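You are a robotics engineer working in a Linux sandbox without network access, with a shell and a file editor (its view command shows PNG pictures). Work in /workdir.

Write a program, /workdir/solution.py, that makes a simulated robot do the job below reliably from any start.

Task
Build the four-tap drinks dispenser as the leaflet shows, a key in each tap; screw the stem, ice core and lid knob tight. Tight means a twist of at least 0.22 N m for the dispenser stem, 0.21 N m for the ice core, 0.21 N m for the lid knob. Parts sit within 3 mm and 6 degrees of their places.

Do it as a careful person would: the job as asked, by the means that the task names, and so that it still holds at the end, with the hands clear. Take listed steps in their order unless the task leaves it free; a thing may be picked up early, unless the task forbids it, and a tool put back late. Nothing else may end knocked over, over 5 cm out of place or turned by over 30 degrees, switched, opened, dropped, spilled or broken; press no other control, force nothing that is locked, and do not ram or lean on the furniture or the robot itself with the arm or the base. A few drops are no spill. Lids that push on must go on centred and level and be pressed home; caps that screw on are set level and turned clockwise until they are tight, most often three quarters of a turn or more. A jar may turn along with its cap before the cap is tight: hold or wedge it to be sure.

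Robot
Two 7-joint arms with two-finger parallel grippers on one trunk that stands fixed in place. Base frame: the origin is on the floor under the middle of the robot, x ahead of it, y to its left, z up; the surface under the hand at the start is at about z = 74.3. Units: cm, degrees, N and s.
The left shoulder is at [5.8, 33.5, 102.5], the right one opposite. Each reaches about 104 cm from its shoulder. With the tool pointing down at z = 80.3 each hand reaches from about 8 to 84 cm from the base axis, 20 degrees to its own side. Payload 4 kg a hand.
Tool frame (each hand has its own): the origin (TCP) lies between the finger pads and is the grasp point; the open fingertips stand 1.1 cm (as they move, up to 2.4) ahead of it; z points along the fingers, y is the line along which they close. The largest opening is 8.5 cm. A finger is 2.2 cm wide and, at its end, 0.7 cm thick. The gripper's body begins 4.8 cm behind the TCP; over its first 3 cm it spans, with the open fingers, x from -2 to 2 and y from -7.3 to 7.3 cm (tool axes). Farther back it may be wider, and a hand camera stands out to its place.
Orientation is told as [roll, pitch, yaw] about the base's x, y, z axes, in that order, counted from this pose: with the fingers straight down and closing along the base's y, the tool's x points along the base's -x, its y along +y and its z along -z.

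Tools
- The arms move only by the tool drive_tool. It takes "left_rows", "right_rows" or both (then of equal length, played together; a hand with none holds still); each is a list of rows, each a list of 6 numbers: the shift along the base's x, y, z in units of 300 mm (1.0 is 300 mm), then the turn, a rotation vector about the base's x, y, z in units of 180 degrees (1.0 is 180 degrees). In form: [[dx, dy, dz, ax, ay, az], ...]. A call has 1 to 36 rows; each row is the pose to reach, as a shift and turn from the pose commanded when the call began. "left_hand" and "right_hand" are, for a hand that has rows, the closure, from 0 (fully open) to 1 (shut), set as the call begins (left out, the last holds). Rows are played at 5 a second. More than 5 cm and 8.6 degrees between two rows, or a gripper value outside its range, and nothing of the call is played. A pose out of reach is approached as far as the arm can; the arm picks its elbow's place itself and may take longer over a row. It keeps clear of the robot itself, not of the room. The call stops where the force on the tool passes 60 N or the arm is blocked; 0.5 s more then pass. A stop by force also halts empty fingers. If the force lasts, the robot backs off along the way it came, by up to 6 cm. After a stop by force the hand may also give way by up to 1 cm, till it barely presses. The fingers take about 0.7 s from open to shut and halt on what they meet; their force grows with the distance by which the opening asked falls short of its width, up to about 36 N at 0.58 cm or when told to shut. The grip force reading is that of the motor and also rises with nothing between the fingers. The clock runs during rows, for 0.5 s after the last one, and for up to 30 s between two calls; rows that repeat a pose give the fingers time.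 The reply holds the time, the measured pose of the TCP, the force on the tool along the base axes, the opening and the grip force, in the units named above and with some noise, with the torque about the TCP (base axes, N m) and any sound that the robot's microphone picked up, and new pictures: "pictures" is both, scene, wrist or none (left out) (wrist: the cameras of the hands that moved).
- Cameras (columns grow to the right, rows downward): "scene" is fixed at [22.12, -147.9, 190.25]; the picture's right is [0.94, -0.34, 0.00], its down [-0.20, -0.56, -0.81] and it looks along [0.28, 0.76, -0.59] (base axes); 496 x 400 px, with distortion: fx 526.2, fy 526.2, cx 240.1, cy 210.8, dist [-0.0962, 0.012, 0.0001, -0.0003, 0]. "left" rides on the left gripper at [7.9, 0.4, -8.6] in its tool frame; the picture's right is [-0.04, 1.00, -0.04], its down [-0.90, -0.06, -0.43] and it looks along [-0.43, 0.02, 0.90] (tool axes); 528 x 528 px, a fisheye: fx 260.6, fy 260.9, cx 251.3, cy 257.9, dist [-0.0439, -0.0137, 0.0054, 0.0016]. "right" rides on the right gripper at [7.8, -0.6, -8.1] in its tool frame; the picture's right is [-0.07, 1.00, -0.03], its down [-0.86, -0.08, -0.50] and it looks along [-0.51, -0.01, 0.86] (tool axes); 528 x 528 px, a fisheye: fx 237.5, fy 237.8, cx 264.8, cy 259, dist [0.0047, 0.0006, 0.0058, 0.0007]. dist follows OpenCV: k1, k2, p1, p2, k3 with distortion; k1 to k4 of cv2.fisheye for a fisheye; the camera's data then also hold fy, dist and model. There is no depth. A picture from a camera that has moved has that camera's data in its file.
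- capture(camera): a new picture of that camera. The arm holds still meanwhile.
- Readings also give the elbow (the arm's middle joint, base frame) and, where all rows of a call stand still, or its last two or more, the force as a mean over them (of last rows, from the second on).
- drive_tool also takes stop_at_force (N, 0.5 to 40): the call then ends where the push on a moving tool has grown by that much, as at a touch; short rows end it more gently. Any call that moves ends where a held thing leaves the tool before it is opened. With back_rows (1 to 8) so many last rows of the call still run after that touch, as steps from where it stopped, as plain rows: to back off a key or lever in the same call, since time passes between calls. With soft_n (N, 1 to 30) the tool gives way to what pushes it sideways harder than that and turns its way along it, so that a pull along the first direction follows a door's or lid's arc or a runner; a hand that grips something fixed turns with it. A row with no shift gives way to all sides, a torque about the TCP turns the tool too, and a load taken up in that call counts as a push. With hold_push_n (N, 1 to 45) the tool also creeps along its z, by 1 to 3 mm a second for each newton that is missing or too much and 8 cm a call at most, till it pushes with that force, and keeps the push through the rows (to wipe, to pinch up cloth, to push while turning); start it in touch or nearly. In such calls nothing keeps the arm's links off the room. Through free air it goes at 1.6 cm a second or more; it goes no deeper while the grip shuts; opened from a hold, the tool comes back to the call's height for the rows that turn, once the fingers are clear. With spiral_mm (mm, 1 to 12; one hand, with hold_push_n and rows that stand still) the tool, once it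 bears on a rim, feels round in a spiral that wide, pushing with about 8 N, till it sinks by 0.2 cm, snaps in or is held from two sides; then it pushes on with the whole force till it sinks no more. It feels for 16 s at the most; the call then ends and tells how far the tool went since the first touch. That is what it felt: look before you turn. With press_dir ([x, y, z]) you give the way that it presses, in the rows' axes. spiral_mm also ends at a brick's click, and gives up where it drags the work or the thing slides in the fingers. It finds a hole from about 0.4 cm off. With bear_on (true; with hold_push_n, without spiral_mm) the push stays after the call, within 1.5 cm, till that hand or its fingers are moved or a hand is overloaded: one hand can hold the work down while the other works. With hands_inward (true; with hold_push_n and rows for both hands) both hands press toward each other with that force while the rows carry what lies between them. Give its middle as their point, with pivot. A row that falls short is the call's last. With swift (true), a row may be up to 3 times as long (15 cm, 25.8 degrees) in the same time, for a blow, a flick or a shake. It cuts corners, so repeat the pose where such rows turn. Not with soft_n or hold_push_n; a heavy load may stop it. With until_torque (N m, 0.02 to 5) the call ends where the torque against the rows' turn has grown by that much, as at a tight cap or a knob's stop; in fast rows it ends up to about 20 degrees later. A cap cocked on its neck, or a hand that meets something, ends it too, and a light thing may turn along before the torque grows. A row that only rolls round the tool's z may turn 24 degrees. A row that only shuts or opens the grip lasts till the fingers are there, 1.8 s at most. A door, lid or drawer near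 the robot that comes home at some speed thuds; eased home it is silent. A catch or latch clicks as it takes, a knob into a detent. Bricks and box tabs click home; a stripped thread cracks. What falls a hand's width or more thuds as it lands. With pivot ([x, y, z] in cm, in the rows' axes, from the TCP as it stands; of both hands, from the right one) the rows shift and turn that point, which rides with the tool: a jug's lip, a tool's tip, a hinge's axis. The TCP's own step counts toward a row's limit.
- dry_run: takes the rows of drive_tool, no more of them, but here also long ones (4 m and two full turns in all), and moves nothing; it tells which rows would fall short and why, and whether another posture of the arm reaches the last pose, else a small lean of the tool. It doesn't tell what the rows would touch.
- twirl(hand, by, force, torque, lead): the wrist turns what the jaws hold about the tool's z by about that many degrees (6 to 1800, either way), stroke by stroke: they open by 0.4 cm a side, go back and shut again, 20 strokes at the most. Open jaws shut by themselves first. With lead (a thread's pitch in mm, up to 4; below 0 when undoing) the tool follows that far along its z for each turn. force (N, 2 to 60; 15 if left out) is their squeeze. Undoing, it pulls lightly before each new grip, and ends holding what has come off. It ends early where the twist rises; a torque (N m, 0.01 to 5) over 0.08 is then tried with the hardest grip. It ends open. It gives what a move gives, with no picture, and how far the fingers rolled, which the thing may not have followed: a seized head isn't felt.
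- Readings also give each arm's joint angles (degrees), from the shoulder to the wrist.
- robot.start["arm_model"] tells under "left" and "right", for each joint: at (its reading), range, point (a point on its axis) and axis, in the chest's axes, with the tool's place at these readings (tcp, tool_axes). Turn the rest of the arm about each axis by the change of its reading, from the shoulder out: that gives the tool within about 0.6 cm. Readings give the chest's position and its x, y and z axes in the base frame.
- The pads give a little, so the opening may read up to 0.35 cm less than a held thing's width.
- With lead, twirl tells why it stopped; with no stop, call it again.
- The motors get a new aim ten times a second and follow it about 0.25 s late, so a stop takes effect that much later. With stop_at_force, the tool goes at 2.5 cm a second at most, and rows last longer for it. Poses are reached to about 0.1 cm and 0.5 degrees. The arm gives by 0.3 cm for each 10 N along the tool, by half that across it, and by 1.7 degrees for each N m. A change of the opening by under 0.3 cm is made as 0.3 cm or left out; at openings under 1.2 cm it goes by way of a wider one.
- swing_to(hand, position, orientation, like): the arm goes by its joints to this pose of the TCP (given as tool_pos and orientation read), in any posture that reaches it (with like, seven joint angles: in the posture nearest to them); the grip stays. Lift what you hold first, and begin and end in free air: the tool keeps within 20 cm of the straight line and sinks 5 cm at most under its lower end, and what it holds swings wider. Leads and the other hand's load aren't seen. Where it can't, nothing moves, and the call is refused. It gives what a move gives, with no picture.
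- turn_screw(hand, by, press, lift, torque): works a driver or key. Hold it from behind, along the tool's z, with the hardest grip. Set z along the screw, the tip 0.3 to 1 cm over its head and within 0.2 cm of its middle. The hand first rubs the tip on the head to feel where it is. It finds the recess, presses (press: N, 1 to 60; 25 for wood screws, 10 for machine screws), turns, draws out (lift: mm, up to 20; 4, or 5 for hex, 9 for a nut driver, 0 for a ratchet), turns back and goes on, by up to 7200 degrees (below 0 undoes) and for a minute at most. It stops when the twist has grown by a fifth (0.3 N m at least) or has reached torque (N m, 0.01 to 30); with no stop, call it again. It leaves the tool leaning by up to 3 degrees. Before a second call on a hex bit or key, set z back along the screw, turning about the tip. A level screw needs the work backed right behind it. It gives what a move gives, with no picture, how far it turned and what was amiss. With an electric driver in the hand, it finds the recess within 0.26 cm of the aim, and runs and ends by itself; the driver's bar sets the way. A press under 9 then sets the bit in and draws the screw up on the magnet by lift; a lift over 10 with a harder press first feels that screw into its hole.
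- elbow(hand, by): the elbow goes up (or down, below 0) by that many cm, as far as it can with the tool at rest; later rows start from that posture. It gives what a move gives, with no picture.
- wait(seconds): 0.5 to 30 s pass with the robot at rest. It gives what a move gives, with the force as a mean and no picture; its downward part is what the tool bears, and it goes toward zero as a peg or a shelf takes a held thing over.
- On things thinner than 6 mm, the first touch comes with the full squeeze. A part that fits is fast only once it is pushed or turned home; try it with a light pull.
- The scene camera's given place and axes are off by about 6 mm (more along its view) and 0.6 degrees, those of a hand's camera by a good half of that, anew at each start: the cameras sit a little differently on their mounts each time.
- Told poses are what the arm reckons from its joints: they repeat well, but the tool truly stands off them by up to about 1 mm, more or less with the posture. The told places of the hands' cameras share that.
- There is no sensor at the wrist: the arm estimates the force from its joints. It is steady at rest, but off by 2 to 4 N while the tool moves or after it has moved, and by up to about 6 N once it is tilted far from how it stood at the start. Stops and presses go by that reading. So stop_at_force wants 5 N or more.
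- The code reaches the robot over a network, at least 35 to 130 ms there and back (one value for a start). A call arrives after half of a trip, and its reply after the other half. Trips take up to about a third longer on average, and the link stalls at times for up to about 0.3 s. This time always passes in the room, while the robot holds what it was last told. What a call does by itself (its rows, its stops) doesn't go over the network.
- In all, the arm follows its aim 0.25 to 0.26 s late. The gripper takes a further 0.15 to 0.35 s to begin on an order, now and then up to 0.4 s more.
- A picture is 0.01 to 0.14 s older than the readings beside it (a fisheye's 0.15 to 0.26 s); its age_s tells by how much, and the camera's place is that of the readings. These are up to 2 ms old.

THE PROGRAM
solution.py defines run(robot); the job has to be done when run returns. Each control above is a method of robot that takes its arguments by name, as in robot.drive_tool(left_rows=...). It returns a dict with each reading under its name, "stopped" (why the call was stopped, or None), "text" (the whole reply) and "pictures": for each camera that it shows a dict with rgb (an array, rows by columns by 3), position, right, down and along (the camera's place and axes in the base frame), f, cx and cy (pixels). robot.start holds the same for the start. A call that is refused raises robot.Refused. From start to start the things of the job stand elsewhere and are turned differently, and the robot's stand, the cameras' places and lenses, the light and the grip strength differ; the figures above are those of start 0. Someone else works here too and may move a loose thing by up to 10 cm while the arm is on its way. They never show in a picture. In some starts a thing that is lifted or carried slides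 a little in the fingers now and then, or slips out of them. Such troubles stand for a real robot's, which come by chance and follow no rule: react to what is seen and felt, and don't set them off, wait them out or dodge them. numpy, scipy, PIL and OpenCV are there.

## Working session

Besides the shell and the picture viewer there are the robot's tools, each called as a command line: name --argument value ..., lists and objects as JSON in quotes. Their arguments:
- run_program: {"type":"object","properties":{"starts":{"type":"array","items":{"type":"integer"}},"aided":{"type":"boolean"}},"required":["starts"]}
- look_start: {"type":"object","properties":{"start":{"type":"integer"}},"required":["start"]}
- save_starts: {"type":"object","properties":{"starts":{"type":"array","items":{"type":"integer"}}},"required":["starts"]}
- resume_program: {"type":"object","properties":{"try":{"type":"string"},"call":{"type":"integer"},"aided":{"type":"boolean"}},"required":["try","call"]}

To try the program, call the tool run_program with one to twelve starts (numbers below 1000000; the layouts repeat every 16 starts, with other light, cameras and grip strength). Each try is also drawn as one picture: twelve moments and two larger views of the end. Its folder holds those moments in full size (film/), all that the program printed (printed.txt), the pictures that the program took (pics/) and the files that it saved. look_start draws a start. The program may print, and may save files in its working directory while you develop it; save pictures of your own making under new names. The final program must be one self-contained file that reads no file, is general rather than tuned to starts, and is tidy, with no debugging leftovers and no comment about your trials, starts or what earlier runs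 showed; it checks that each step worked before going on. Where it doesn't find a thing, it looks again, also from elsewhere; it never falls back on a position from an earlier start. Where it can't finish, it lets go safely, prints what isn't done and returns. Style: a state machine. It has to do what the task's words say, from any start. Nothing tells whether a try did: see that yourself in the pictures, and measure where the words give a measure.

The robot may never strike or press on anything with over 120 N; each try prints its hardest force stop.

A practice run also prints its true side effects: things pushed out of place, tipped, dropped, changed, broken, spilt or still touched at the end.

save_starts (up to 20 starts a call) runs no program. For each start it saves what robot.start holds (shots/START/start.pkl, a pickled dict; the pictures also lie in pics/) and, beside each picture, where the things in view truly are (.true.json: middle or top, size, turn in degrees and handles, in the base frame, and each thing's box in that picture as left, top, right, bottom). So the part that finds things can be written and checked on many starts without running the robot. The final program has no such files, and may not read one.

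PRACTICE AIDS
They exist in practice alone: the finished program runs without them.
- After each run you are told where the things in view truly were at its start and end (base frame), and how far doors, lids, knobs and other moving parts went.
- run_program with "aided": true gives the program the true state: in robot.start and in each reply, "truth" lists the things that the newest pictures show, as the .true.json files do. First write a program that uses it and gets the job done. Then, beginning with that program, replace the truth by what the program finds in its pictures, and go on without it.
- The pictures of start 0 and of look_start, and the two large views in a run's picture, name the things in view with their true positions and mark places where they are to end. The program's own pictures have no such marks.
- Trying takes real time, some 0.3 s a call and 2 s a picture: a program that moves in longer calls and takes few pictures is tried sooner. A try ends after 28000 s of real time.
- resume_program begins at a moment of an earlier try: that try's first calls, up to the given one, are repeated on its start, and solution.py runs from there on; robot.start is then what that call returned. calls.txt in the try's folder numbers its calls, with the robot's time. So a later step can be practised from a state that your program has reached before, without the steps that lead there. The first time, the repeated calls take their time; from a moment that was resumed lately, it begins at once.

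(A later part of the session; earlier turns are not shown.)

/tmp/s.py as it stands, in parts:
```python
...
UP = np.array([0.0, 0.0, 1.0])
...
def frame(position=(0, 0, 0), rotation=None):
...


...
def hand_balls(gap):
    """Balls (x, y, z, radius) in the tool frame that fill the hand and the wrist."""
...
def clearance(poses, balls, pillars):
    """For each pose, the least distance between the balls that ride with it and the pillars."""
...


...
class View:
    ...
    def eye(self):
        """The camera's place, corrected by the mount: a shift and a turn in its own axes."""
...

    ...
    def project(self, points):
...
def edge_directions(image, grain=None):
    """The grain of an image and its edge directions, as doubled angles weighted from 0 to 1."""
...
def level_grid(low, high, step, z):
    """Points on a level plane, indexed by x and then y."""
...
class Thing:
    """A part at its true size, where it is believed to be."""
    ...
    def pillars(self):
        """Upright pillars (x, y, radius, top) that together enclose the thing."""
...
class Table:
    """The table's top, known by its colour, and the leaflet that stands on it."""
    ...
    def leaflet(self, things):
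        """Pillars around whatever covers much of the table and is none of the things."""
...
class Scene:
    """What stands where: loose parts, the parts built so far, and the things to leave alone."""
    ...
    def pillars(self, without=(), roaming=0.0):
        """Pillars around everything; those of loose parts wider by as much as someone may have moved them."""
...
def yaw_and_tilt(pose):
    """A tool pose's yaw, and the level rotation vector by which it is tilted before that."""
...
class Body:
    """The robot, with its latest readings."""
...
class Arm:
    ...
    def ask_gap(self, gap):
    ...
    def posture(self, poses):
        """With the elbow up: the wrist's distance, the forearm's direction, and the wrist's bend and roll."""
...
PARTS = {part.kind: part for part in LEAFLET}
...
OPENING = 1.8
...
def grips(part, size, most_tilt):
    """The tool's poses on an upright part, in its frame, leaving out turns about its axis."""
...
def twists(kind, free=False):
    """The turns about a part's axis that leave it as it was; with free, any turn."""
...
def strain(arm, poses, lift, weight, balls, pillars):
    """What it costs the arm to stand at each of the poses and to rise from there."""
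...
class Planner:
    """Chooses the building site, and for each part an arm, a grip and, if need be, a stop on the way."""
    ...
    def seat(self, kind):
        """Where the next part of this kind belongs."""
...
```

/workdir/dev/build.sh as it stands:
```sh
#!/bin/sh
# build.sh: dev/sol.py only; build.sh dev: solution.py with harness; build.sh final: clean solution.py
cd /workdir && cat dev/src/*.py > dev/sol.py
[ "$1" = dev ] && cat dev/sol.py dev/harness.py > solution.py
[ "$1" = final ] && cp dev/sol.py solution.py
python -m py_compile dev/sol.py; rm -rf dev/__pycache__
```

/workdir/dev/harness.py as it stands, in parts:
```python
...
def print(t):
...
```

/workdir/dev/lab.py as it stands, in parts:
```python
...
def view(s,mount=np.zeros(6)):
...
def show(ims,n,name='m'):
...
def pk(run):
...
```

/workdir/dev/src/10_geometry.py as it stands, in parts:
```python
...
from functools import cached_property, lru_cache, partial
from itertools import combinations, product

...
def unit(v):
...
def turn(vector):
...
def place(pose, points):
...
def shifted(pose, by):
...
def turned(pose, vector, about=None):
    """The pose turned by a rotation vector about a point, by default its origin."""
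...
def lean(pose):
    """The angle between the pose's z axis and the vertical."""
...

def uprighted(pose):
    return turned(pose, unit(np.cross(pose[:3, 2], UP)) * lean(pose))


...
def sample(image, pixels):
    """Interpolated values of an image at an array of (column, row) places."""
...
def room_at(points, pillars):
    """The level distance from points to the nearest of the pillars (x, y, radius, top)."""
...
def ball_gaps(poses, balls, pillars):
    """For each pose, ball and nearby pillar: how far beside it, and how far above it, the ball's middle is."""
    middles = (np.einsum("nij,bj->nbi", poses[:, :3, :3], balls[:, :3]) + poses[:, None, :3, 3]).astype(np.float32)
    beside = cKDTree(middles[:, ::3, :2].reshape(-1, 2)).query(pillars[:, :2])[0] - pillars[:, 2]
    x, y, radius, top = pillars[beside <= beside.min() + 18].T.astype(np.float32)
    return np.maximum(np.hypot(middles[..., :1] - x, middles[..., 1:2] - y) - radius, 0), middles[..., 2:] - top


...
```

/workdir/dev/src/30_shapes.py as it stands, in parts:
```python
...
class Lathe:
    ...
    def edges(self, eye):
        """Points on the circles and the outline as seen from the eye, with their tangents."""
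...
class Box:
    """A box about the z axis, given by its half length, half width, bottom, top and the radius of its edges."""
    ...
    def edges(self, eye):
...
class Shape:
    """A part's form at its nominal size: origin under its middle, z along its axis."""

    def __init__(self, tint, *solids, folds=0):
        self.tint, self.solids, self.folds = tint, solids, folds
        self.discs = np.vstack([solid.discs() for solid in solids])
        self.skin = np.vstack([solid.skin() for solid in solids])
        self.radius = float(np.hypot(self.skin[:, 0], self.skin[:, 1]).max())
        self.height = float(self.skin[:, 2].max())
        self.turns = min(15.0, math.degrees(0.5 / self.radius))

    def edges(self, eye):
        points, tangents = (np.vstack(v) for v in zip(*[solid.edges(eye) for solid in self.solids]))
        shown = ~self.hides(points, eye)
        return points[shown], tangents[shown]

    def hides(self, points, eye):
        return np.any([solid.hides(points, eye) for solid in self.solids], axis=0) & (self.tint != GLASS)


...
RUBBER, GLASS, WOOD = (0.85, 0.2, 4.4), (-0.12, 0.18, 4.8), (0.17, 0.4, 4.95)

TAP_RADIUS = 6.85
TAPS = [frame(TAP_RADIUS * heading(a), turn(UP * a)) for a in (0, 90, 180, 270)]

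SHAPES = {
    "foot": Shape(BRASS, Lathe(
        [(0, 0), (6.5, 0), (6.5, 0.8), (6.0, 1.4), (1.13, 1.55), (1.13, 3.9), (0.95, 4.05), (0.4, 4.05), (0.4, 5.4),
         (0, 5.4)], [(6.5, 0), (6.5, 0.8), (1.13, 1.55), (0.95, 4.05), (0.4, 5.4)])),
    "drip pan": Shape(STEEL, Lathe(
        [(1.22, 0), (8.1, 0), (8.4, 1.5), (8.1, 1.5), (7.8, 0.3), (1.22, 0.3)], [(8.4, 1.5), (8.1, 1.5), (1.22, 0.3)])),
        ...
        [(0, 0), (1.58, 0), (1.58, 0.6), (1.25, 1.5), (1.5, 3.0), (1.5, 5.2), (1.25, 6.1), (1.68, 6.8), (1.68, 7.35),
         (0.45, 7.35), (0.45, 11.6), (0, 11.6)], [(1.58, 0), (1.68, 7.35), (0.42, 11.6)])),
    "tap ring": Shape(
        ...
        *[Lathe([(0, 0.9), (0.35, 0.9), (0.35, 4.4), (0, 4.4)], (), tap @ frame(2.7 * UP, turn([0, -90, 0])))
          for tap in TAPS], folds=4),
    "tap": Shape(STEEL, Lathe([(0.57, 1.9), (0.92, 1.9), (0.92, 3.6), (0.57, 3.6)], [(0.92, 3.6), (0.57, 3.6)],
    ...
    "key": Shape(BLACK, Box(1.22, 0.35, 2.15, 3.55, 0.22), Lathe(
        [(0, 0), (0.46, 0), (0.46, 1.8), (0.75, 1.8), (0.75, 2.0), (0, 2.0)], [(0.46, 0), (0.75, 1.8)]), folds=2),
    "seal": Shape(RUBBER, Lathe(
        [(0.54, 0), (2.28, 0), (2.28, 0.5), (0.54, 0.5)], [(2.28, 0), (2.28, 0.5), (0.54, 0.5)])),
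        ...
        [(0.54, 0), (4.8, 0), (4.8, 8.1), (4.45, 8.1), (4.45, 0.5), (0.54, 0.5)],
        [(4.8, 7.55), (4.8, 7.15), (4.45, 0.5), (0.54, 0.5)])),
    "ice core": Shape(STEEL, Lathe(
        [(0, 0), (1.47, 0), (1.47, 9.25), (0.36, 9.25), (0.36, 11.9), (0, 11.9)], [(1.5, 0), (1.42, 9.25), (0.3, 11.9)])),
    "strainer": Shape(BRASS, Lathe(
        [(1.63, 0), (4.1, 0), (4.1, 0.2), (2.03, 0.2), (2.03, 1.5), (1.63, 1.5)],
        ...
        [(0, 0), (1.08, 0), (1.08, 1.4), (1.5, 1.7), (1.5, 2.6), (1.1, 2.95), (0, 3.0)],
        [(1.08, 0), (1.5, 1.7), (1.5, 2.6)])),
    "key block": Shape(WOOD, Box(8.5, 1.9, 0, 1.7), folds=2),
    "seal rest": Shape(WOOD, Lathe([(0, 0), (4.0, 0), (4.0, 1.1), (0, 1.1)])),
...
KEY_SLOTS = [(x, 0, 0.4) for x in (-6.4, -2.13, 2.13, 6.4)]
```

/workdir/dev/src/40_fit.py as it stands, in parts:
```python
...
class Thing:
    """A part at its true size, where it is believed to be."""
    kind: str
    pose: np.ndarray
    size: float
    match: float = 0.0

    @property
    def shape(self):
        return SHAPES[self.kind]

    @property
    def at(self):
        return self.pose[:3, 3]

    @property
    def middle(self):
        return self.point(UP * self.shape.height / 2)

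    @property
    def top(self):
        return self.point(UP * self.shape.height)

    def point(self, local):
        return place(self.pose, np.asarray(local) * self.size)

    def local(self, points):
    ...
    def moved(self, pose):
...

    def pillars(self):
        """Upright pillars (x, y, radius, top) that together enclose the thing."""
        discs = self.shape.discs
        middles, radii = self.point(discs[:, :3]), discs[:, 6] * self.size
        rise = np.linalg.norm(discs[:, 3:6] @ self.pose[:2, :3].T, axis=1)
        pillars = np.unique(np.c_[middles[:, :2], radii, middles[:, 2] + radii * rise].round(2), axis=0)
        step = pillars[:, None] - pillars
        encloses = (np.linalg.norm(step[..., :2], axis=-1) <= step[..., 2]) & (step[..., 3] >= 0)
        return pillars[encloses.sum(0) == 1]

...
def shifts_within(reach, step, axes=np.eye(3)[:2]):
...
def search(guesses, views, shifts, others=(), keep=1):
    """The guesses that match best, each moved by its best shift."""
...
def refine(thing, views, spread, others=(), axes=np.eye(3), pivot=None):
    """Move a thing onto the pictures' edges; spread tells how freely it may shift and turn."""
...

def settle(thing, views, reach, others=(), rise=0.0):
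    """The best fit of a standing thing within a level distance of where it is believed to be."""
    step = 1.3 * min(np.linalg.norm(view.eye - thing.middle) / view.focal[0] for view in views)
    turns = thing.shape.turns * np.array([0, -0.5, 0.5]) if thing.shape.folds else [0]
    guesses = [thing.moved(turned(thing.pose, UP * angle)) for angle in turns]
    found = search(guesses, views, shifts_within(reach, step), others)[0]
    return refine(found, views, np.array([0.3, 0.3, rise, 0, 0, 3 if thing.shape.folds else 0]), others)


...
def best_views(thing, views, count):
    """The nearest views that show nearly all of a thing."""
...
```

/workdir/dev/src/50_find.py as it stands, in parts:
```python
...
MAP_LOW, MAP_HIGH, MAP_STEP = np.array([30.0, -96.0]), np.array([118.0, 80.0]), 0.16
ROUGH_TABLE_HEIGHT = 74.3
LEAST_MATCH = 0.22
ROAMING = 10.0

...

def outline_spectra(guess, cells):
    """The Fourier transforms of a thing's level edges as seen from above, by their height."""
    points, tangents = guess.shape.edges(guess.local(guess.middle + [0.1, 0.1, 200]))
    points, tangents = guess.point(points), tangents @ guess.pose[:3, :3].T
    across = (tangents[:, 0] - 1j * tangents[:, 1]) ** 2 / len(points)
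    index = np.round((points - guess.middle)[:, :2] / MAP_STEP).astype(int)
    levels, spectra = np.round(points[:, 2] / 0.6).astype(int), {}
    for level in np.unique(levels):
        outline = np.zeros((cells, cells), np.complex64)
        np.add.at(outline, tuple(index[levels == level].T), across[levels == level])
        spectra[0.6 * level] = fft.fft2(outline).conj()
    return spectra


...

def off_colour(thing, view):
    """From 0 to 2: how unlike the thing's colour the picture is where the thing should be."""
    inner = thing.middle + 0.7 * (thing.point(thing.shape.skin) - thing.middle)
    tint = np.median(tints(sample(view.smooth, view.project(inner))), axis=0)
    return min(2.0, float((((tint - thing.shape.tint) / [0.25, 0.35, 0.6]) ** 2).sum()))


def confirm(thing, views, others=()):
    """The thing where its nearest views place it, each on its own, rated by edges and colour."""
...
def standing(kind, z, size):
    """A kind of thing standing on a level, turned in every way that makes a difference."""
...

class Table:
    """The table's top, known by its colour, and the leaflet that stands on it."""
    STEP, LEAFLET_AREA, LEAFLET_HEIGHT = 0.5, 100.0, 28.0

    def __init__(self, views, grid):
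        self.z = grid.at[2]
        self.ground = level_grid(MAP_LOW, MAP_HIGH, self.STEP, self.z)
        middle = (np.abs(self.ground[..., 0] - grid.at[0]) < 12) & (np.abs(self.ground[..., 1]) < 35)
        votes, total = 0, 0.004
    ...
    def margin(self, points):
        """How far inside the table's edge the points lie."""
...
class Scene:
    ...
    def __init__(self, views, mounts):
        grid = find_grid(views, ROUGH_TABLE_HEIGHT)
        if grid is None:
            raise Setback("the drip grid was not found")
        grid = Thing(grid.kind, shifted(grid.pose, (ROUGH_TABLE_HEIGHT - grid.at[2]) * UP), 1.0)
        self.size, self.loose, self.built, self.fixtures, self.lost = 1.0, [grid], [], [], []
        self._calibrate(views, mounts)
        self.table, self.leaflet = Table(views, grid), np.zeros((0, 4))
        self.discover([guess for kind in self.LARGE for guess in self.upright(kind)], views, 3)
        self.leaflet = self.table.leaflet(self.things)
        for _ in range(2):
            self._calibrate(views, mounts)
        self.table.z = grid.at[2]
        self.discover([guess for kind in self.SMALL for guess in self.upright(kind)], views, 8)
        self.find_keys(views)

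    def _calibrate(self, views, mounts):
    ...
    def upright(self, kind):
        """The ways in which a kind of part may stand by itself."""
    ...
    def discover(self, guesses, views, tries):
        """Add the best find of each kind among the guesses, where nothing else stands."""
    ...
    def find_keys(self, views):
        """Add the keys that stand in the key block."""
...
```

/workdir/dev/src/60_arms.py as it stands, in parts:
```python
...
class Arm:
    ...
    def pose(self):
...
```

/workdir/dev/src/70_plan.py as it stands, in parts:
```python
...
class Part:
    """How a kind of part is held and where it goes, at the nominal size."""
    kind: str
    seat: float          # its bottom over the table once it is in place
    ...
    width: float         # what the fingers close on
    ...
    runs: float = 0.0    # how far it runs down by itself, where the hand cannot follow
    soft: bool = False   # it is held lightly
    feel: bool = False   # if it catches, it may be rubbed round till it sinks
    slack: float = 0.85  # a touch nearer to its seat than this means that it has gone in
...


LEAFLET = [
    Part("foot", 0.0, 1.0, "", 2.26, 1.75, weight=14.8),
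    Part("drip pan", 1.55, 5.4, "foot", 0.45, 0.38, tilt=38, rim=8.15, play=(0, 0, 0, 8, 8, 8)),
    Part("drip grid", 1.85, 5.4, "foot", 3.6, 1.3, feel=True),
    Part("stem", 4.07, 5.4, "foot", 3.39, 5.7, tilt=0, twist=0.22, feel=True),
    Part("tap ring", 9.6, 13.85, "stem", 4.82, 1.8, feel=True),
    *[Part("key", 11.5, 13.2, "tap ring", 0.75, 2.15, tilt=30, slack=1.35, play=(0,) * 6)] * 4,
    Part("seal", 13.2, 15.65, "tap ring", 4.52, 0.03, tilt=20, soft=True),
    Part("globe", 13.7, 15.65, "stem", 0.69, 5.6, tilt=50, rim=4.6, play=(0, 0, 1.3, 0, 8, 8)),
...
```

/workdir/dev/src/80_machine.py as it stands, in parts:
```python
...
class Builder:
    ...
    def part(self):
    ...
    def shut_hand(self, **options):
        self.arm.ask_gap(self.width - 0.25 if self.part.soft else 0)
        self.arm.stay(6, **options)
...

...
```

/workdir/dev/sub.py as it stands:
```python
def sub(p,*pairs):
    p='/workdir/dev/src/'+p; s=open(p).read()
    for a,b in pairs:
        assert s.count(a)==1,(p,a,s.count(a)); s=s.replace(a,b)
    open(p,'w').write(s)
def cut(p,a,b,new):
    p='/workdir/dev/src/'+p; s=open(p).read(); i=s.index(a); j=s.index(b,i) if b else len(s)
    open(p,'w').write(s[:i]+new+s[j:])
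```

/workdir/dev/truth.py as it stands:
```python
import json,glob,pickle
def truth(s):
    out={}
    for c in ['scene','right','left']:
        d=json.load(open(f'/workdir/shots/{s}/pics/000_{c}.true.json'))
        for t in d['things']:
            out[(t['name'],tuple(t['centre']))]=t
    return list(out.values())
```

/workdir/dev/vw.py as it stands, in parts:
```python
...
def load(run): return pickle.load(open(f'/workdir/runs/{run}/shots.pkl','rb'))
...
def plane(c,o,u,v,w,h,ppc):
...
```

resume_program --try "023_start6" --call 136 --aided true

```text
start 6: the program ran to its end; ended at 388 s after 5 calls; force stops 0; side effects: dd taps is still touched; dd seal is still touched; picture: runs/024_start6/film.png
truly, at the start (base frame, cm): dispenser foot middle [66.3, -27.9, 76.8], turned -64.0 degrees; drip pan middle [84.1, -6.8, 74.9], turned -109.0 degrees; drip grid middle [69.3, -48.7, 75.2], turned -86.0 degrees; tap ring middle [71.7, 9.2, 75.9], turned -48.0 degrees; tap key middle [54.0, -34.9, 76.3], turned -80.0 degrees; tap key middle [53.1, -39.0, 76.3], turned -136.0 degrees; tap key middle [52.1, -43.1, 76.3], turned -77.0 degrees; tap key middle [51.2, -47.3, 76.3], turned -49.0 degrees; rubber seal middle [69.6, -15.0, 75.5], turned -106.0 degrees; glass globe middle [90.9, 9.0, 78.1], turned -75.0 degrees; strainer ring middle [56.6, -59.4, 74.9], turned -81.0 degrees; dispenser lid middle [69.3, -64.1, 75.9], turned -85.0 degrees; dispenser stem middle [65.7, -4.3, 79.8], turned -109.0 degrees; ice core middle [57.8, -49.1, 80.0], turned -106.0 degrees; lid knob middle [59.4, -44.6, 75.6], turned -134.0 degrees; key block middle [52.6, -41.1, 75.0], turned -103.0 degrees
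truly, at the end (base frame, cm): dispenser foot middle [66.3, -27.9, 76.8], turned -65.0 degrees; drip pan middle [66.4, -27.8, 76.4], turned -109.0 degrees; drip grid middle [66.3, -27.8, 77.0], turned -61.0 degrees; tap ring middle [66.3, -27.8, 85.3], turned -73.0 degrees; tap key middle [68.3, -34.3, 87.2], turned -165.0 degrees; tap key middle [59.9, -29.8, 87.2], turned -74.0 degrees; tap key middle [72.8, -25.9, 87.2], turned -72.0 degrees; tap key middle [64.4, -21.4, 87.2], turned 17.0 degrees; rubber seal middle [66.3, -27.8, 87.4], turned -121.0 degrees; glass globe middle [90.9, 9.0, 78.1], turned -75.0 degrees; strainer ring middle [56.6, -59.4, 74.9], turned -81.0 degrees; dispenser lid middle [69.3, -64.1, 75.9], turned -85.0 degrees; dispenser stem middle [66.3, -27.9, 83.8], turned 80.0 degrees; ice core middle [57.8, -49.1, 80.0], turned -106.0 degrees; lid knob middle [59.4, -44.6, 75.6], turned -134.0 degrees; seal rest middle [69.3, -14.9, 74.7], turned -94.0 degrees
gap 4.1 [ 65.96 -27.7   92.79] 4.48 14.0 [ 0.7 -3.3 -1.6] None
gap 3.9 [ 65.97 -27.7   92.79] 4.48 21.7 [ 0.4 -3.  -2.6] None
gap 0 [ 65.97 -27.7   92.79] 4.48 35.4 [ 0.5 -2.9 -2.5] None
down [ 65.93 -27.68  91.69] 4.48 36.2 [-1.1 -1.4 -1.2] stopped in row 9 (right hand): the force on the tool changed by as much as was asked; the commanded pose now lies on the row's line, as far along as the tool got
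spiral [ 65.84 -27.84  89.35] 4.48 36.2 [ 0.7 -1.2 -0.3] stopped in row 3 (right hand): it sank and bears again, or is held from two sides; the commanded pose is now the measured one
 -30.4]
right_elbow: [34.61, -41.79, 132.1]
right joints allow a turn about the tool's z of: [210.0, -220.0]
the right tool went since the first touch: [-0.09, -0.16, -2.31]
chest position: [-0.0, 0.01, 102.48]
chest axes: [[1.0, 0.0, 0.0], [0.0, 1.0, 0.0], [0.0, 0.0, 1.0]]
stopped in row 3 (right hand): it sank and bears again, or is held from two sides; the commanded pose is now the measured one
```

```bash
cd /workdir/dev; python - <<'EOF'
from sub import *
sub('70_plan.py',("    soft: bool = False   # it is held lightly\n",""),("tilt=20, soft=True)","tilt=20, feel=True)"))
sub('80_machine.py',("self.arm.ask_gap(self.width - 0.25 if self.part.soft else 0)","self.arm.ask_gap(0)"))
EOF
./build.sh dev; grep -E "^PLAN|^SURVEY" ../runs/023_start8/log.txt | cut -c1-150; cat t_plan.py
```

```text
SURVEY 1.028 73.21 [array([ 0.44,  0.08,  0.06, -0.1 , -0.1 ,  0.08]), array([ 0.29,  0.08, -0.1 ,  0.09,  0.01,  0.4 ])] grid 0.00  pan 0.66 lid 0.65
PLAN foot left [67.21  0.68 73.21] -> seat [57.    2.   73.21] tilt 45 cost 3.3
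PLAN drip pan left [89.68 20.67 73.21] -> seat [56.97  1.93 74.8 ] tilt 30 cost 0.9
PLAN drip grid right [ 85.03 -16.33  73.21] -> seat [56.91  1.94 75.11] tilt 30 cost 0.9
PLAN stem left [59.46 22.27 73.21] -> seat [57.02  2.02 77.39] tilt 0 cost 0.0
PLAN tap ring right [ 87.44 -34.63  73.21] -> seat [56.88  1.92 83.08] tilt 38 cost 0.9
PLAN key right [ 62.6  -23.92  73.62] -> seat [53.58  8.04 85.03] tilt 10 cost 1.1
PLAN key left [ 61.18 -15.22  73.62] -> seat [50.93 -1.61 85.03] tilt 20 cost 1.1
PLAN key right [ 60.47 -10.88  73.62] -> seat [60.48 -4.21 85.03] tilt 10 cost 1.0
PLAN ice core right [ 69.09 -23.52  73.21] -> spot [67.5  15.5  73.21] tilt 30 cost 0.9
PLAN knob left [ 67.56 -11.31  73.21] -> spot [69.   24.5  73.21] tilt 20 cost 0.8
from lab import *
import time
class FakeRobot:
    start=pickle.load(open('/workdir/shots/0/start.pkl','rb'))
def simulate(S,label):
    arms=Body(FakeRobot).arms; P=Planner(S,arms); t0=time.time(); out=[]
    for part in LEAFLET:
        for tries in range(6):
            things=[t for t in S.loose if t.kind==part.kind]
            m=P.advance(things); site=P.site
            if m is None: out.append('FAIL '+part.kind); print(label,site,' '.join(out)); return
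            tl=round(float(np.linalg.norm(yaw_and_tilt(m.grip)[1])))
            out.append(f"{'' if m.to_seat else '>'}{m.thing.kind[-4:].strip()}:{m.arm.side[0].upper()}{tl or ''}/{m.cost:.0f}"); m.thing.pose=m.goal
            if m.to_seat: S.loose.remove(m.thing); S.built.append(m.thing); break
    print(label,site[:2],round(time.time()-t0),' '.join(out))
if __name__=='__main__':
  for run in sys.argv[1:] or ['013_start6','013_start8']+[f'012_start{s}' for s in (0,1,2,3,4,5,7)]:
    s=int(run.split('start')[1]); ts=true_size(s%16); TT=true_things(truth(s%16),ts)
    m={'left':np.zeros(6),'right':np.zeros(6)}
    V=[view(x,m[x['side']]) for x in shots(run)]
    S=Scene(V,m)
    print(len(S.things),[(round(k.match,2),round(wrap(bearing(k.pose[:3,0])-bearing(min(TT,key=lambda t:apart(t.pose,k.pose)).pose[:3,0]),180))) for k in S.loose if k.kind=='key'])
    simulate(S,run)
```

```bash
cd /workdir/dev; cat >> lab.py <<'EOF'
class FakeRobot:
    start=pickle.load(open('/workdir/shots/0/start.pkl','rb'))
def scene_at(run,n):
    """the scene as believed at picture n of a run"""
    P=pk(run); s=P[n]; S=Scene.__new__(Scene); S.size=s['size']; S.lost=[]
    S.loose,S.built,S.fixtures=([Thing(k,p,s['size']) for k,p,w,m in s['things'] if w==c] for c in 'lbf')
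    first=next(x for x in P if x['things']); T=[Thing(k,p,s['size']) for k,p,w,m in first['things']]
    S.table=Table([view(x,next(y['mount'] for y in P[::-1] if y['side']==x['side'])) for x in P if x['state']=='survey'],T[0]); S.table.z=s['z']; S.leaflet=S.table.leaflet(T)
    return S
EOF
cat > t_x.py <<'EOF'
from lab import *
S=scene_at('023_start8',-1); arms=Body(FakeRobot).arms; P=Planner(S,arms)
key=[t for t in S.loose if t.kind=='key'][0]; goal=P.seat('key'); part=PARTS['key']; print(key.at,goal[:3,3])
balls=hand_balls(round(part.width*S.size+OPENING,1))
for arm in arms:
  for grip in grips(part,S.size,50):
    for nm,base,pil,lift in(('pick',key.pose,S.pillars([key]),5),('drop',goal,S.pillars([key,*S.built]),5.3)):
        p=base@twists('key')@grip; r=arm.posture(p); r2=arm.posture(frame(lift*UP)@p)
        print(arm.side,round(np.linalg.norm(yaw_and_tilt(grip)[1])),nm,strain(arm,p,lift,3,balls,pil),'reach',r2[0],'bend',r[2],'roll',r[3],'room',clearance(p,balls,pil))
EOF
python t_x.py
```

```text
[ 61.88 -19.57  73.62] [62.99  5.78 85.03]
left 0 pick [2019.19 2018.94] reach [78.07 78.07] bend [95.02 95.02] roll [-101.78   78.22] room [0.85 0.85]
left 0 drop [   0.21 2011.74] reach [67.72 67.72] bend [75.59 75.59] roll [-20.23 159.77] room [8.45 8.45]
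left 10 pick [2029.09 2012.38] reach [80.42 75.97] bend [99.18 91.47] roll [-105.46   82.13] room [0.91 0.91]
left 10 drop [   0.03 2017.07] reach [63.26 72.14] bend [59.76 94.63] roll [-23.14 162.27] room [8.55 8.46]
left 20 pick [3042.49 2008.19] reach [82.87 74.12] bend [103.51  88.41] roll [-108.82   86.12] room [0.95 0.95]
left 20 drop [   0.04 2035.67] reach [58.73 76.28] bend [ 45.72 120.21] roll [-26.43 164.38] room [8.34 8.49]
left 30 pick [3059.69 2005.64] reach [85.4 72.6] bend [107.9   75.32] roll [-111.85   90.11] room [0.97 0.97]
left 30 drop [   0.05 2053.64] reach [54.18 80.17] bend [ 34.73 126.79] roll [-30.11 166.17] room [7.88 8.61]
left 38 pick [3076.      5.18] reach [87.44 71.67] bend [111.41  72.55] roll [-113.98   93.18] room [0.98 0.98]
left 38 drop [   0.15 2071.47] reach [50.66 83.06] bend [ 30.63 131.83] roll [-33.26 167.37] room [7.46 8.75]
left 45 pick [3091.55    4.58] reach [89.18 71.11] bend [114.43  72.38] roll [-115.59   95.65] room [0.98 0.98]
left 45 drop [   0.12 2089.22] reach [47.81 85.35] bend [ 32.17 136.06] roll [-36.03 168.25] room [7.08 8.88]
left 50 pick [3103.16    4.4 ] reach [90.37 70.87] bend [116.53  73.24] roll [-116.6    97.26] room [0.98 0.98]
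left 50 drop [   0.09 3102.61] reach [45.95 86.84] bend [ 35.99 138.98] roll [-37.97 168.79] room [6.74 8.96]
right 0 pick [2021.01    1.14] reach [59.02 59.02] bend [52.09 52.09] roll [176.86  -3.14] room [0.85 0.85]
right 0 drop [1006.56 1006.25] reach [73.29 73.29] bend [90.2 90.2] roll [-104.55   75.45] room [8.45 8.45]
right 10 pick [2020.51    0.98] reach [64.39 53.55] bend [70.57 34.22] roll [176.08  -2.2 ] room [0.91 0.91]
right 10 drop [2008.13 1005.96] reach [73.63 73.16] bend [92.75 89.9 ] roll [-109.13   80.07] room [8.55 8.46]
right 20 pick [2021.42    3.07] reach [69.49 48.05] bend [90.47 16.17] roll [175.44  -1.07] room [0.95 0.95]
right 20 drop [2009.22 1006.05] reach [74.07 73.14] bend [96.96 91.05] roll [-113.5    84.53] room [8.34 8.49]
right 30 pick [2039.75 2006.87] reach [74.34 42.58] bend [121.97   7.21] roll [174.92   0.29] room [0.97 0.97]
right 30 drop [2011.27 2006.57] reach [74.6  73.25] bend [104.35  93.63] roll [-117.58   88.74] room [7.88 8.61]
right 38 pick [2054.14    4.08] reach [77.99 38.42] bend [127.98  22.14] roll [174.57   1.54] room [0.98 0.98]
right 38 drop [2013.51 2007.5 ] reach [75.11 73.43] bend [108.57  96.68] roll [-120.53   91.83] room [7.46 8.75]
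right 45 pick [2069.49    3.54] reach [80.94 35.14] bend [133.08  37.29] roll [174.32   2.73] room [0.98 0.98]
right 45 drop [2015.34 2008.71] reach [75.58 73.66] bend [109.64 100.01] roll [-122.8    94.22] room [7.08 8.88]
right 50 pick [2082.15    5.06] reach [82.89 33.1 ] bend [136.65  48.51] roll [174.17   3.61] room [0.98 0.98]
right 50 drop [2016.79 2009.55] reach [75.94 73.85] bend [110.44 102.9 ] roll [-124.24   95.73] room [6.74 8.96]
```

```bash
cd /workdir/dev; cp -r src /tmp/src_023; python - <<'EOF'
from sub import *
sub('10_geometry.py',("from itertools import combinations, product","from itertools import combinations, permutations, product"),
 ("pillars[beside <= beside.min() + 18]","pillars[beside <= max(beside.min(), 0) + 18]"))
sub('30_shapes.py',
 ('''    """A part's form at its nominal size: origin under its middle, z along its axis."""

    def __init__(self, tint, *solids, folds=0):
        self.tint, self.solids, self.folds = tint, solids, folds
''','''    """A part's form at its nominal size: origin under its middle, z along its axis.

    It looks the same in so many folds about its axis (0: it is round), and after
    a fall it may rest at about these leans, tipped about its x axis.
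    """

    def __init__(self, tint, *solids, folds=0, leans=(12, 24, 36, 48)):
        self.tint, self.solids, self.folds, self.leans = tint, solids, folds, leans
'''),
 ("(1.68, 7.35), (0.42, 11.6)])),","(1.68, 7.35), (0.42, 11.6)]), leans=LYING),"),
 ("for tap in TAPS], folds=4),","for tap in TAPS], folds=4, leans=(12, 26)),"),
 ("[(0.46, 0), (0.75, 1.8)]), folds=2),","[(0.46, 0), (0.75, 1.8)]),\n        folds=2, leans=(81, 104)),"),
 ("(4.45, 0.5), (0.54, 0.5)])),\n    \"ice","(4.45, 0.5), (0.54, 0.5)]), leans=(12, 24, 78, 90, 102)),\n    \"ice"),
 ("(0, 11.9)], [(1.5, 0), (1.42, 9.25), (0.3, 11.9)])),","(0, 11.9)],\n        [(1.5, 0), (1.42, 9.25), (0.3, 11.9)]), leans=LYING),"),
 ("[(1.08, 0), (1.5, 1.7), (1.5, 2.6)])),","[(1.08, 0), (1.5, 1.7), (1.5, 2.6)]), leans=(76, 90, 180)),"),
 ("Box(8.5, 1.9, 0, 1.7), folds=2),","Box(8.5, 1.9, 0, 1.7), folds=2, leans=()),"),
 ("TAP_RADIUS = 6.85\n","LYING = (55, 74, 90, 106)\nTAP_RADIUS = 6.85\n"))
sub('40_fit.py',
 ('''    def point(self, local):''','''    @property
    def floor(self):
        """The height of its lowest point."""
        return self.point(self.shape.skin)[:, 2].min()

    @property
    def radius(self):
        """How far it reaches from its middle, seen from above."""
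        return np.linalg.norm((self.point(self.shape.skin) - self.middle)[:, :2], axis=1).max()

    def point(self, local):'''),
 ('''    def pillars(self):''','''    def resting(self, spot):
        """The thing as it is turned, resting on a level with its middle over a spot of that level."""
        return self.moved(shifted(self.pose, spot - np.r_[self.middle[:2], self.floor]))

    def pillars(self):'''),
 ('''def settle(thing, views, reach, others=(), rise=0.0):
    """The best fit of a standing thing''','''def settle(thing, views, reach, others=()):
    """The best fit of a resting thing'''),
 ('''np.array([0.3, 0.3, rise, 0, 0, 3 if thing.shape.folds else 0]), others)
''','''np.array([0.3, 0.3, 0, 0, 0, 3]), others)


def locate(thing, views, others=()):
    """The best fit, in several views at once, of a thing that may also be higher, lower or tipped."""
    found = search([thing], views, shifts_within(1.05, 0.15, np.eye(3)), others)[0]
    for _ in range(2):
        found = refine(found, views, np.array([0.5, 0.5, 0.5, 6, 6, 6]), others)
    return found
'''))
cut('50_find.py','def outline_spectra(','def off_colour(','''def outline_spectra(guess):
    """The Fourier transforms of a thing's level edges as seen from above, by their layer."""
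    points, tangents = guess.shape.edges(guess.local(guess.middle + [0.1, 0.1, 200]))
    points, tangents = guess.point(points), tangents @ guess.pose[:3, :3].T
    across = (tangents[:, 0] - 1j * tangents[:, 1]) ** 2 / len(points)
    index = np.round((points - guess.middle)[:, :2] / MAP_STEP).astype(int)
    layers, spectra = np.round(points[:, 2] / LAYER).astype(int), {}
    for layer in np.unique(layers):
        outline = np.zeros((CELLS, CELLS), np.complex64)
        np.add.at(outline, tuple(index[layers == layer].T), across[layers == layer])
        spectra[layer] = fft.fft2(outline).conj()
    return spectra


class Overhead(dict):
    """The Fourier transforms of a view's edges on level layers round the point under the camera."""

    def __init__(self, view, z):
        super().__init__()
        corner = np.round((view.eye[:2] - MAP_LOW) / (2 * MAP_STEP)).astype(int) - CELLS // 4
        corner = np.clip(corner, 0, np.array(PLACES.shape[:2]) - CELLS // 2)
        low = PLACES[tuple(corner)]
        self.view, self.window = view, tuple(slice(c, c + CELLS // 2) for c in corner)
        self.plane = level_grid(low, low + (CELLS - 0.5) * MAP_STEP, MAP_STEP, 0)
        ground = self.plane[::2, ::2] + z * UP
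        clear = ndimage.uniform_filter(sample(view.clear_mask, view.project(ground)), 25)
        self.weight = clear ** 4 * np.exp(-((ground - view.eye)[..., :2] ** 2).sum(-1) / 17 ** 2)

    def __missing__(self, layer):
        view, pixels = self.view, self.view.project(self.plane + layer * LAYER * UP)
        directions = edge_directions(sample(view.smooth, pixels), view.grain)[1]
        self[layer] = fft.fft2((directions[..., 0] + 1j * directions[..., 1]) * sample(view.clear_mask, pixels))
        return self[layer]

    def votes(self, outline):
        """How well an outline shows at each place of the window."""
        response = fft.ifft2(sum(self[layer] * outline[layer] for layer in outline)).real
        return self.weight * cv2.dilate(response, np.ones((5, 5)))[::2, ::2]


def candidates(guesses, views, allowed, count, ways=1):
    """Guesses moved to the allowed places where their outlines show best, with so many of them to a place."""
    overheads, peaks, found = [Overhead(view, guesses[0].floor) for view in views], [], []
    weights = np.full(allowed.shape, 0.15, np.float32)
    for overhead in overheads:
        weights[overhead.window] += overhead.weight
    for guess in guesses:
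        outline, score = outline_spectra(guess), np.zeros_like(weights)
        for overhead in overheads:
            score[overhead.window] += overhead.votes(outline)
        score = cv2.blur(score / weights, (3, 3)) * allowed
        high = (score == cv2.dilate(score, np.ones((9, 9)))) & (score > 0.02)
        peaks += sorted(zip(score[high], PLACES[high], [guess] * high.sum()), key=lambda peak: -peak[0])[:count]
    for _, spot, guess in sorted(peaks, key=lambda peak: -peak[0]):
        if len(found) < count and sum(np.linalg.norm((other.middle - spot)[:2]) < 2 for other in found) < ways:
            found.append(guess.resting(spot + guess.floor * UP))
    return found


''')
sub('50_find.py',("ROUGH_TABLE_HEIGHT = 74.3\n","PLACES = level_grid(MAP_LOW, MAP_HIGH, 2 * MAP_STEP, 0)\nCELLS, LAYER = 320, 0.6\nROUGH_TABLE_HEIGHT = 74.3\n"),
 ("LEAST_MATCH = 0.22\n","LEAST_MATCH, LEAST_STRAY_MATCH = 0.22, 0.3\n"),
 ('''class Table:''','''def tumbled(kind, z, size):
    """The ways in which a kind of thing may have come to rest on a level, or on something low that stands there."""
    shape, guesses = SHAPES[kind], []
    for rise in (0, 1.5, 3.0):
        guesses += standing(kind, z + rise, size)
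    for angle in shape.leans:
        count = 1 + int(min(5 * (shape.radius + shape.height), 60) * math.sin(math.radians(angle)))
        spins = np.arange(0, 90, 7.5) if shape.folds > 2 else [0]
        for yaw, spin in product(np.linspace(0, 360, count, endpoint=False), spins):
            thing = Thing(kind, frame(rotation=turn(UP * yaw) @ turn([angle, 0, 0]) @ turn(UP * spin)), size)
            guesses += [thing.resting((z + rise) * UP) for rise in ((0, 1.5, 3.0) if shape.radius < 1.6 else (0,))]
    return guesses


class Table:'''),
 ('''        self.discover([guess for kind in self.LARGE for guess in self.upright(kind)], views, 3)''','''        self._discover(self.LARGE, views, 3)'''),
 ('''        self.discover([guess for kind in self.SMALL for guess in self.upright(kind)], views, 8)
        self.find_keys(views)
''','''        self._discover(self.SMALL, views, 8)
        self._find_keys(views)
        if (seal := self.named("seal")) and seal.at[2] > self.table.z + 0.5:
            self.fixtures.append(Thing("seal rest", frame([*seal.at[:2], self.table.z]), self.size))
'''))
cut('50_find.py','    @property\n    def things(self):',None,'''    def _discover(self, kinds, views, tries):
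        """Add a standing thing of each of these kinds, where nothing else stands."""
        allowed, found = (self.table.margin(PLACES) > 1) & (room_at(PLACES, self.pillars()) > 0.8), []
        for kind in kinds:
            rises = [0, SHAPES["seal rest"].height] if kind == "seal" else [0]
            guesses = [guess for rise in rises for guess in standing(kind, self.table.z + rise * self.size, self.size)]
            found += [confirm(guess, views) for guess in candidates(guesses, views, allowed, tries)]
        self._adopt([thing for thing in found if thing.match > LEAST_MATCH])

    def _adopt(self, found):
        """Add the best find of each kind, unless a better one of another kind has its place."""
        added = []
        for thing in sorted(found, key=lambda thing: -thing.match - 0.02 * thing.shape.radius):
            if all(other.kind != thing.kind and room_at(thing.middle, other.pillars()) > 1 for other in added):
                added.append(thing)
                (self.fixtures if thing.shape.tint == WOOD else self.loose).append(thing)

    def _find_keys(self, views):
        """Add the keys that stand in the key block."""
        block = self.named("key block")
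        if block is None or not best_views(block, views, 1):
            return
        block.pose = settle(block, best_views(block, views, 4), 0.8).pose
        for slot in KEY_SLOTS:
            guesses = [key.moved(shifted(key.pose, block.point(slot))) for key in standing("key", 0, self.size)]
            showing = best_views(guesses[0], views, 4) or views
            key = settle(search(guesses, showing, shifts_within(0.3, 0.1), [block])[0], showing, 0.1, [block])
            if key.match > LEAST_MATCH:
                self.loose.append(key)

    @property
    def things(self):
        return self.built + self.loose + self.fixtures

    @property
    def missing(self):
        """The kinds of which fewer things are known than the job has."""
        needed = Counter([part.kind for part in LEAFLET] + ["key block"])
        return set(needed - Counter(thing.kind for thing in self.things))

    def named(self, kind):
        return next((thing for thing in self.things if thing.kind == kind), None)

    def waiting(self, kind):
        return [thing for thing in self.loose if thing.kind == kind]

    def pillars(self, without=(), roaming=0.0):
        """Pillars around everything; those of loose parts wider by as much as someone may have moved them."""
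        return np.vstack([self.leaflet] + [thing.pillars() + [0, 0, roaming * (thing in self.loose), 0]
                                           for thing in self.things if thing not in without]
                         + [thing.pillars() + [0, 0, ROAMING, 0] for thing in self.lost if roaming])

    def near(self, thing):
        """The things that may hide some of a thing."""
        return [other for other in self.things if other is not thing and (rise := other.top[2] - thing.floor) > 0.2
                and np.linalg.norm((thing.middle - other.middle)[:2]) < thing.radius + other.radius + rise]

    def build(self, thing):
        self.loose.remove(thing)
        self.built.append(thing)

    def lose(self, thing):
        """Note that a thing is no longer where it was. A key at the block casts doubt on all that stands there."""
        doubtful, block = [thing], self.named("key block")
        if thing.kind == "key" and block and room_at(thing.middle, block.pillars()) < 1:
            doubtful = [block] + [key for key in self.waiting("key") if room_at(key.middle, block.pillars()) < 1]
        self.lost += doubtful
        self.loose = [other for other in self.loose if other not in doubtful]
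        self.fixtures = [other for other in self.fixtures if other not in doubtful]

    def review(self, views, without=()):
        """Lose the loose parts that these views should show well, and do not."""
        for thing in [thing for thing in self.loose if thing.kind != "key" and thing not in without]:
            good = [view for view in best_views(thing, views, 3) if unit(view.eye - thing.middle)[2] > 0.6
                    and len(thing.edges(view, self.near(thing))[0]) > 0.7 * len(thing.edges(view)[0])]
            if good and max(settle(thing, [view], 0.6, self.near(thing)).match for view in good) < LEAST_MATCH:
                self.lose(thing)

    def strays(self, kind, views, seats):
        """Rated fits of a kind of thing, however it has come to rest, also in one of some seats."""
        allowed, found = (self.table.margin(PLACES) > 1) & (room_at(PLACES, self.leaflet) > 0), []
        guesses = candidates(tumbled(kind, self.table.z, self.size), views, allowed, 18, ways=3)
        for guess in guesses + [Thing(kind, seat, self.size) for seat in seats]:
            if len(showing := best_views(guess, views, 3)) > 1:
                thing = locate(guess, showing, self.near(guess))
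                thing.match -= 0.1 * np.median([off_colour(thing, view) for view in showing])
                if lean(thing.pose) < 4:
                    thing.pose = uprighted(thing.pose, thing.middle)
                if (rise := thing.floor - self.table.z) > -0.6:
                    thing.pose = shifted(thing.pose, -rise * (rise < 0.35) * UP)
                    found.append(thing)
        return found

    def regain(self, views, seats):
        """Add the missing things that these views show. For some kinds, seats tells where they may have gone in."""
        if "key block" in self.missing:
            self._discover(["key block"], views, 3)
            self._find_keys(views)
        self._adopt([thing for kind in sorted(self.missing - {"key block"})
                     for thing in self.strays(kind, views, seats.get(kind, [])) if thing.match > LEAST_STRAY_MATCH])

''')
sub('10_geometry.py',('''def uprighted(pose):
    return turned(pose, unit(np.cross(pose[:3, 2], UP)) * lean(pose))''','''def uprighted(pose, about=None):
    return turned(pose, unit(np.cross(pose[:3, 2], UP)) * lean(pose), about)'''))
sub('30_shapes.py',("folds=2, leans=()),","folds=2),"))
EOF
tail -c 200 src/50_find.py | cat -A | tail -4; head -c 100 src/60_arms.py | cat -A | head -3; tail -c 100 src/70_plan.py | cat -A | tail -3
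```

```text
iews)$
        self._adopt([thing for kind in sorted(self.missing - {"key block"})$
                     for thing in self.strays(kind, views, seats.get(kind, [])) if thing.match > LEAST_STRAY_MATCH])$
$
# ---------------------------------------------------------------- the arms$
$
UPPER_ARM, FOREARM = 42        return detour or self.unblock(move.thing)$
$
$
```

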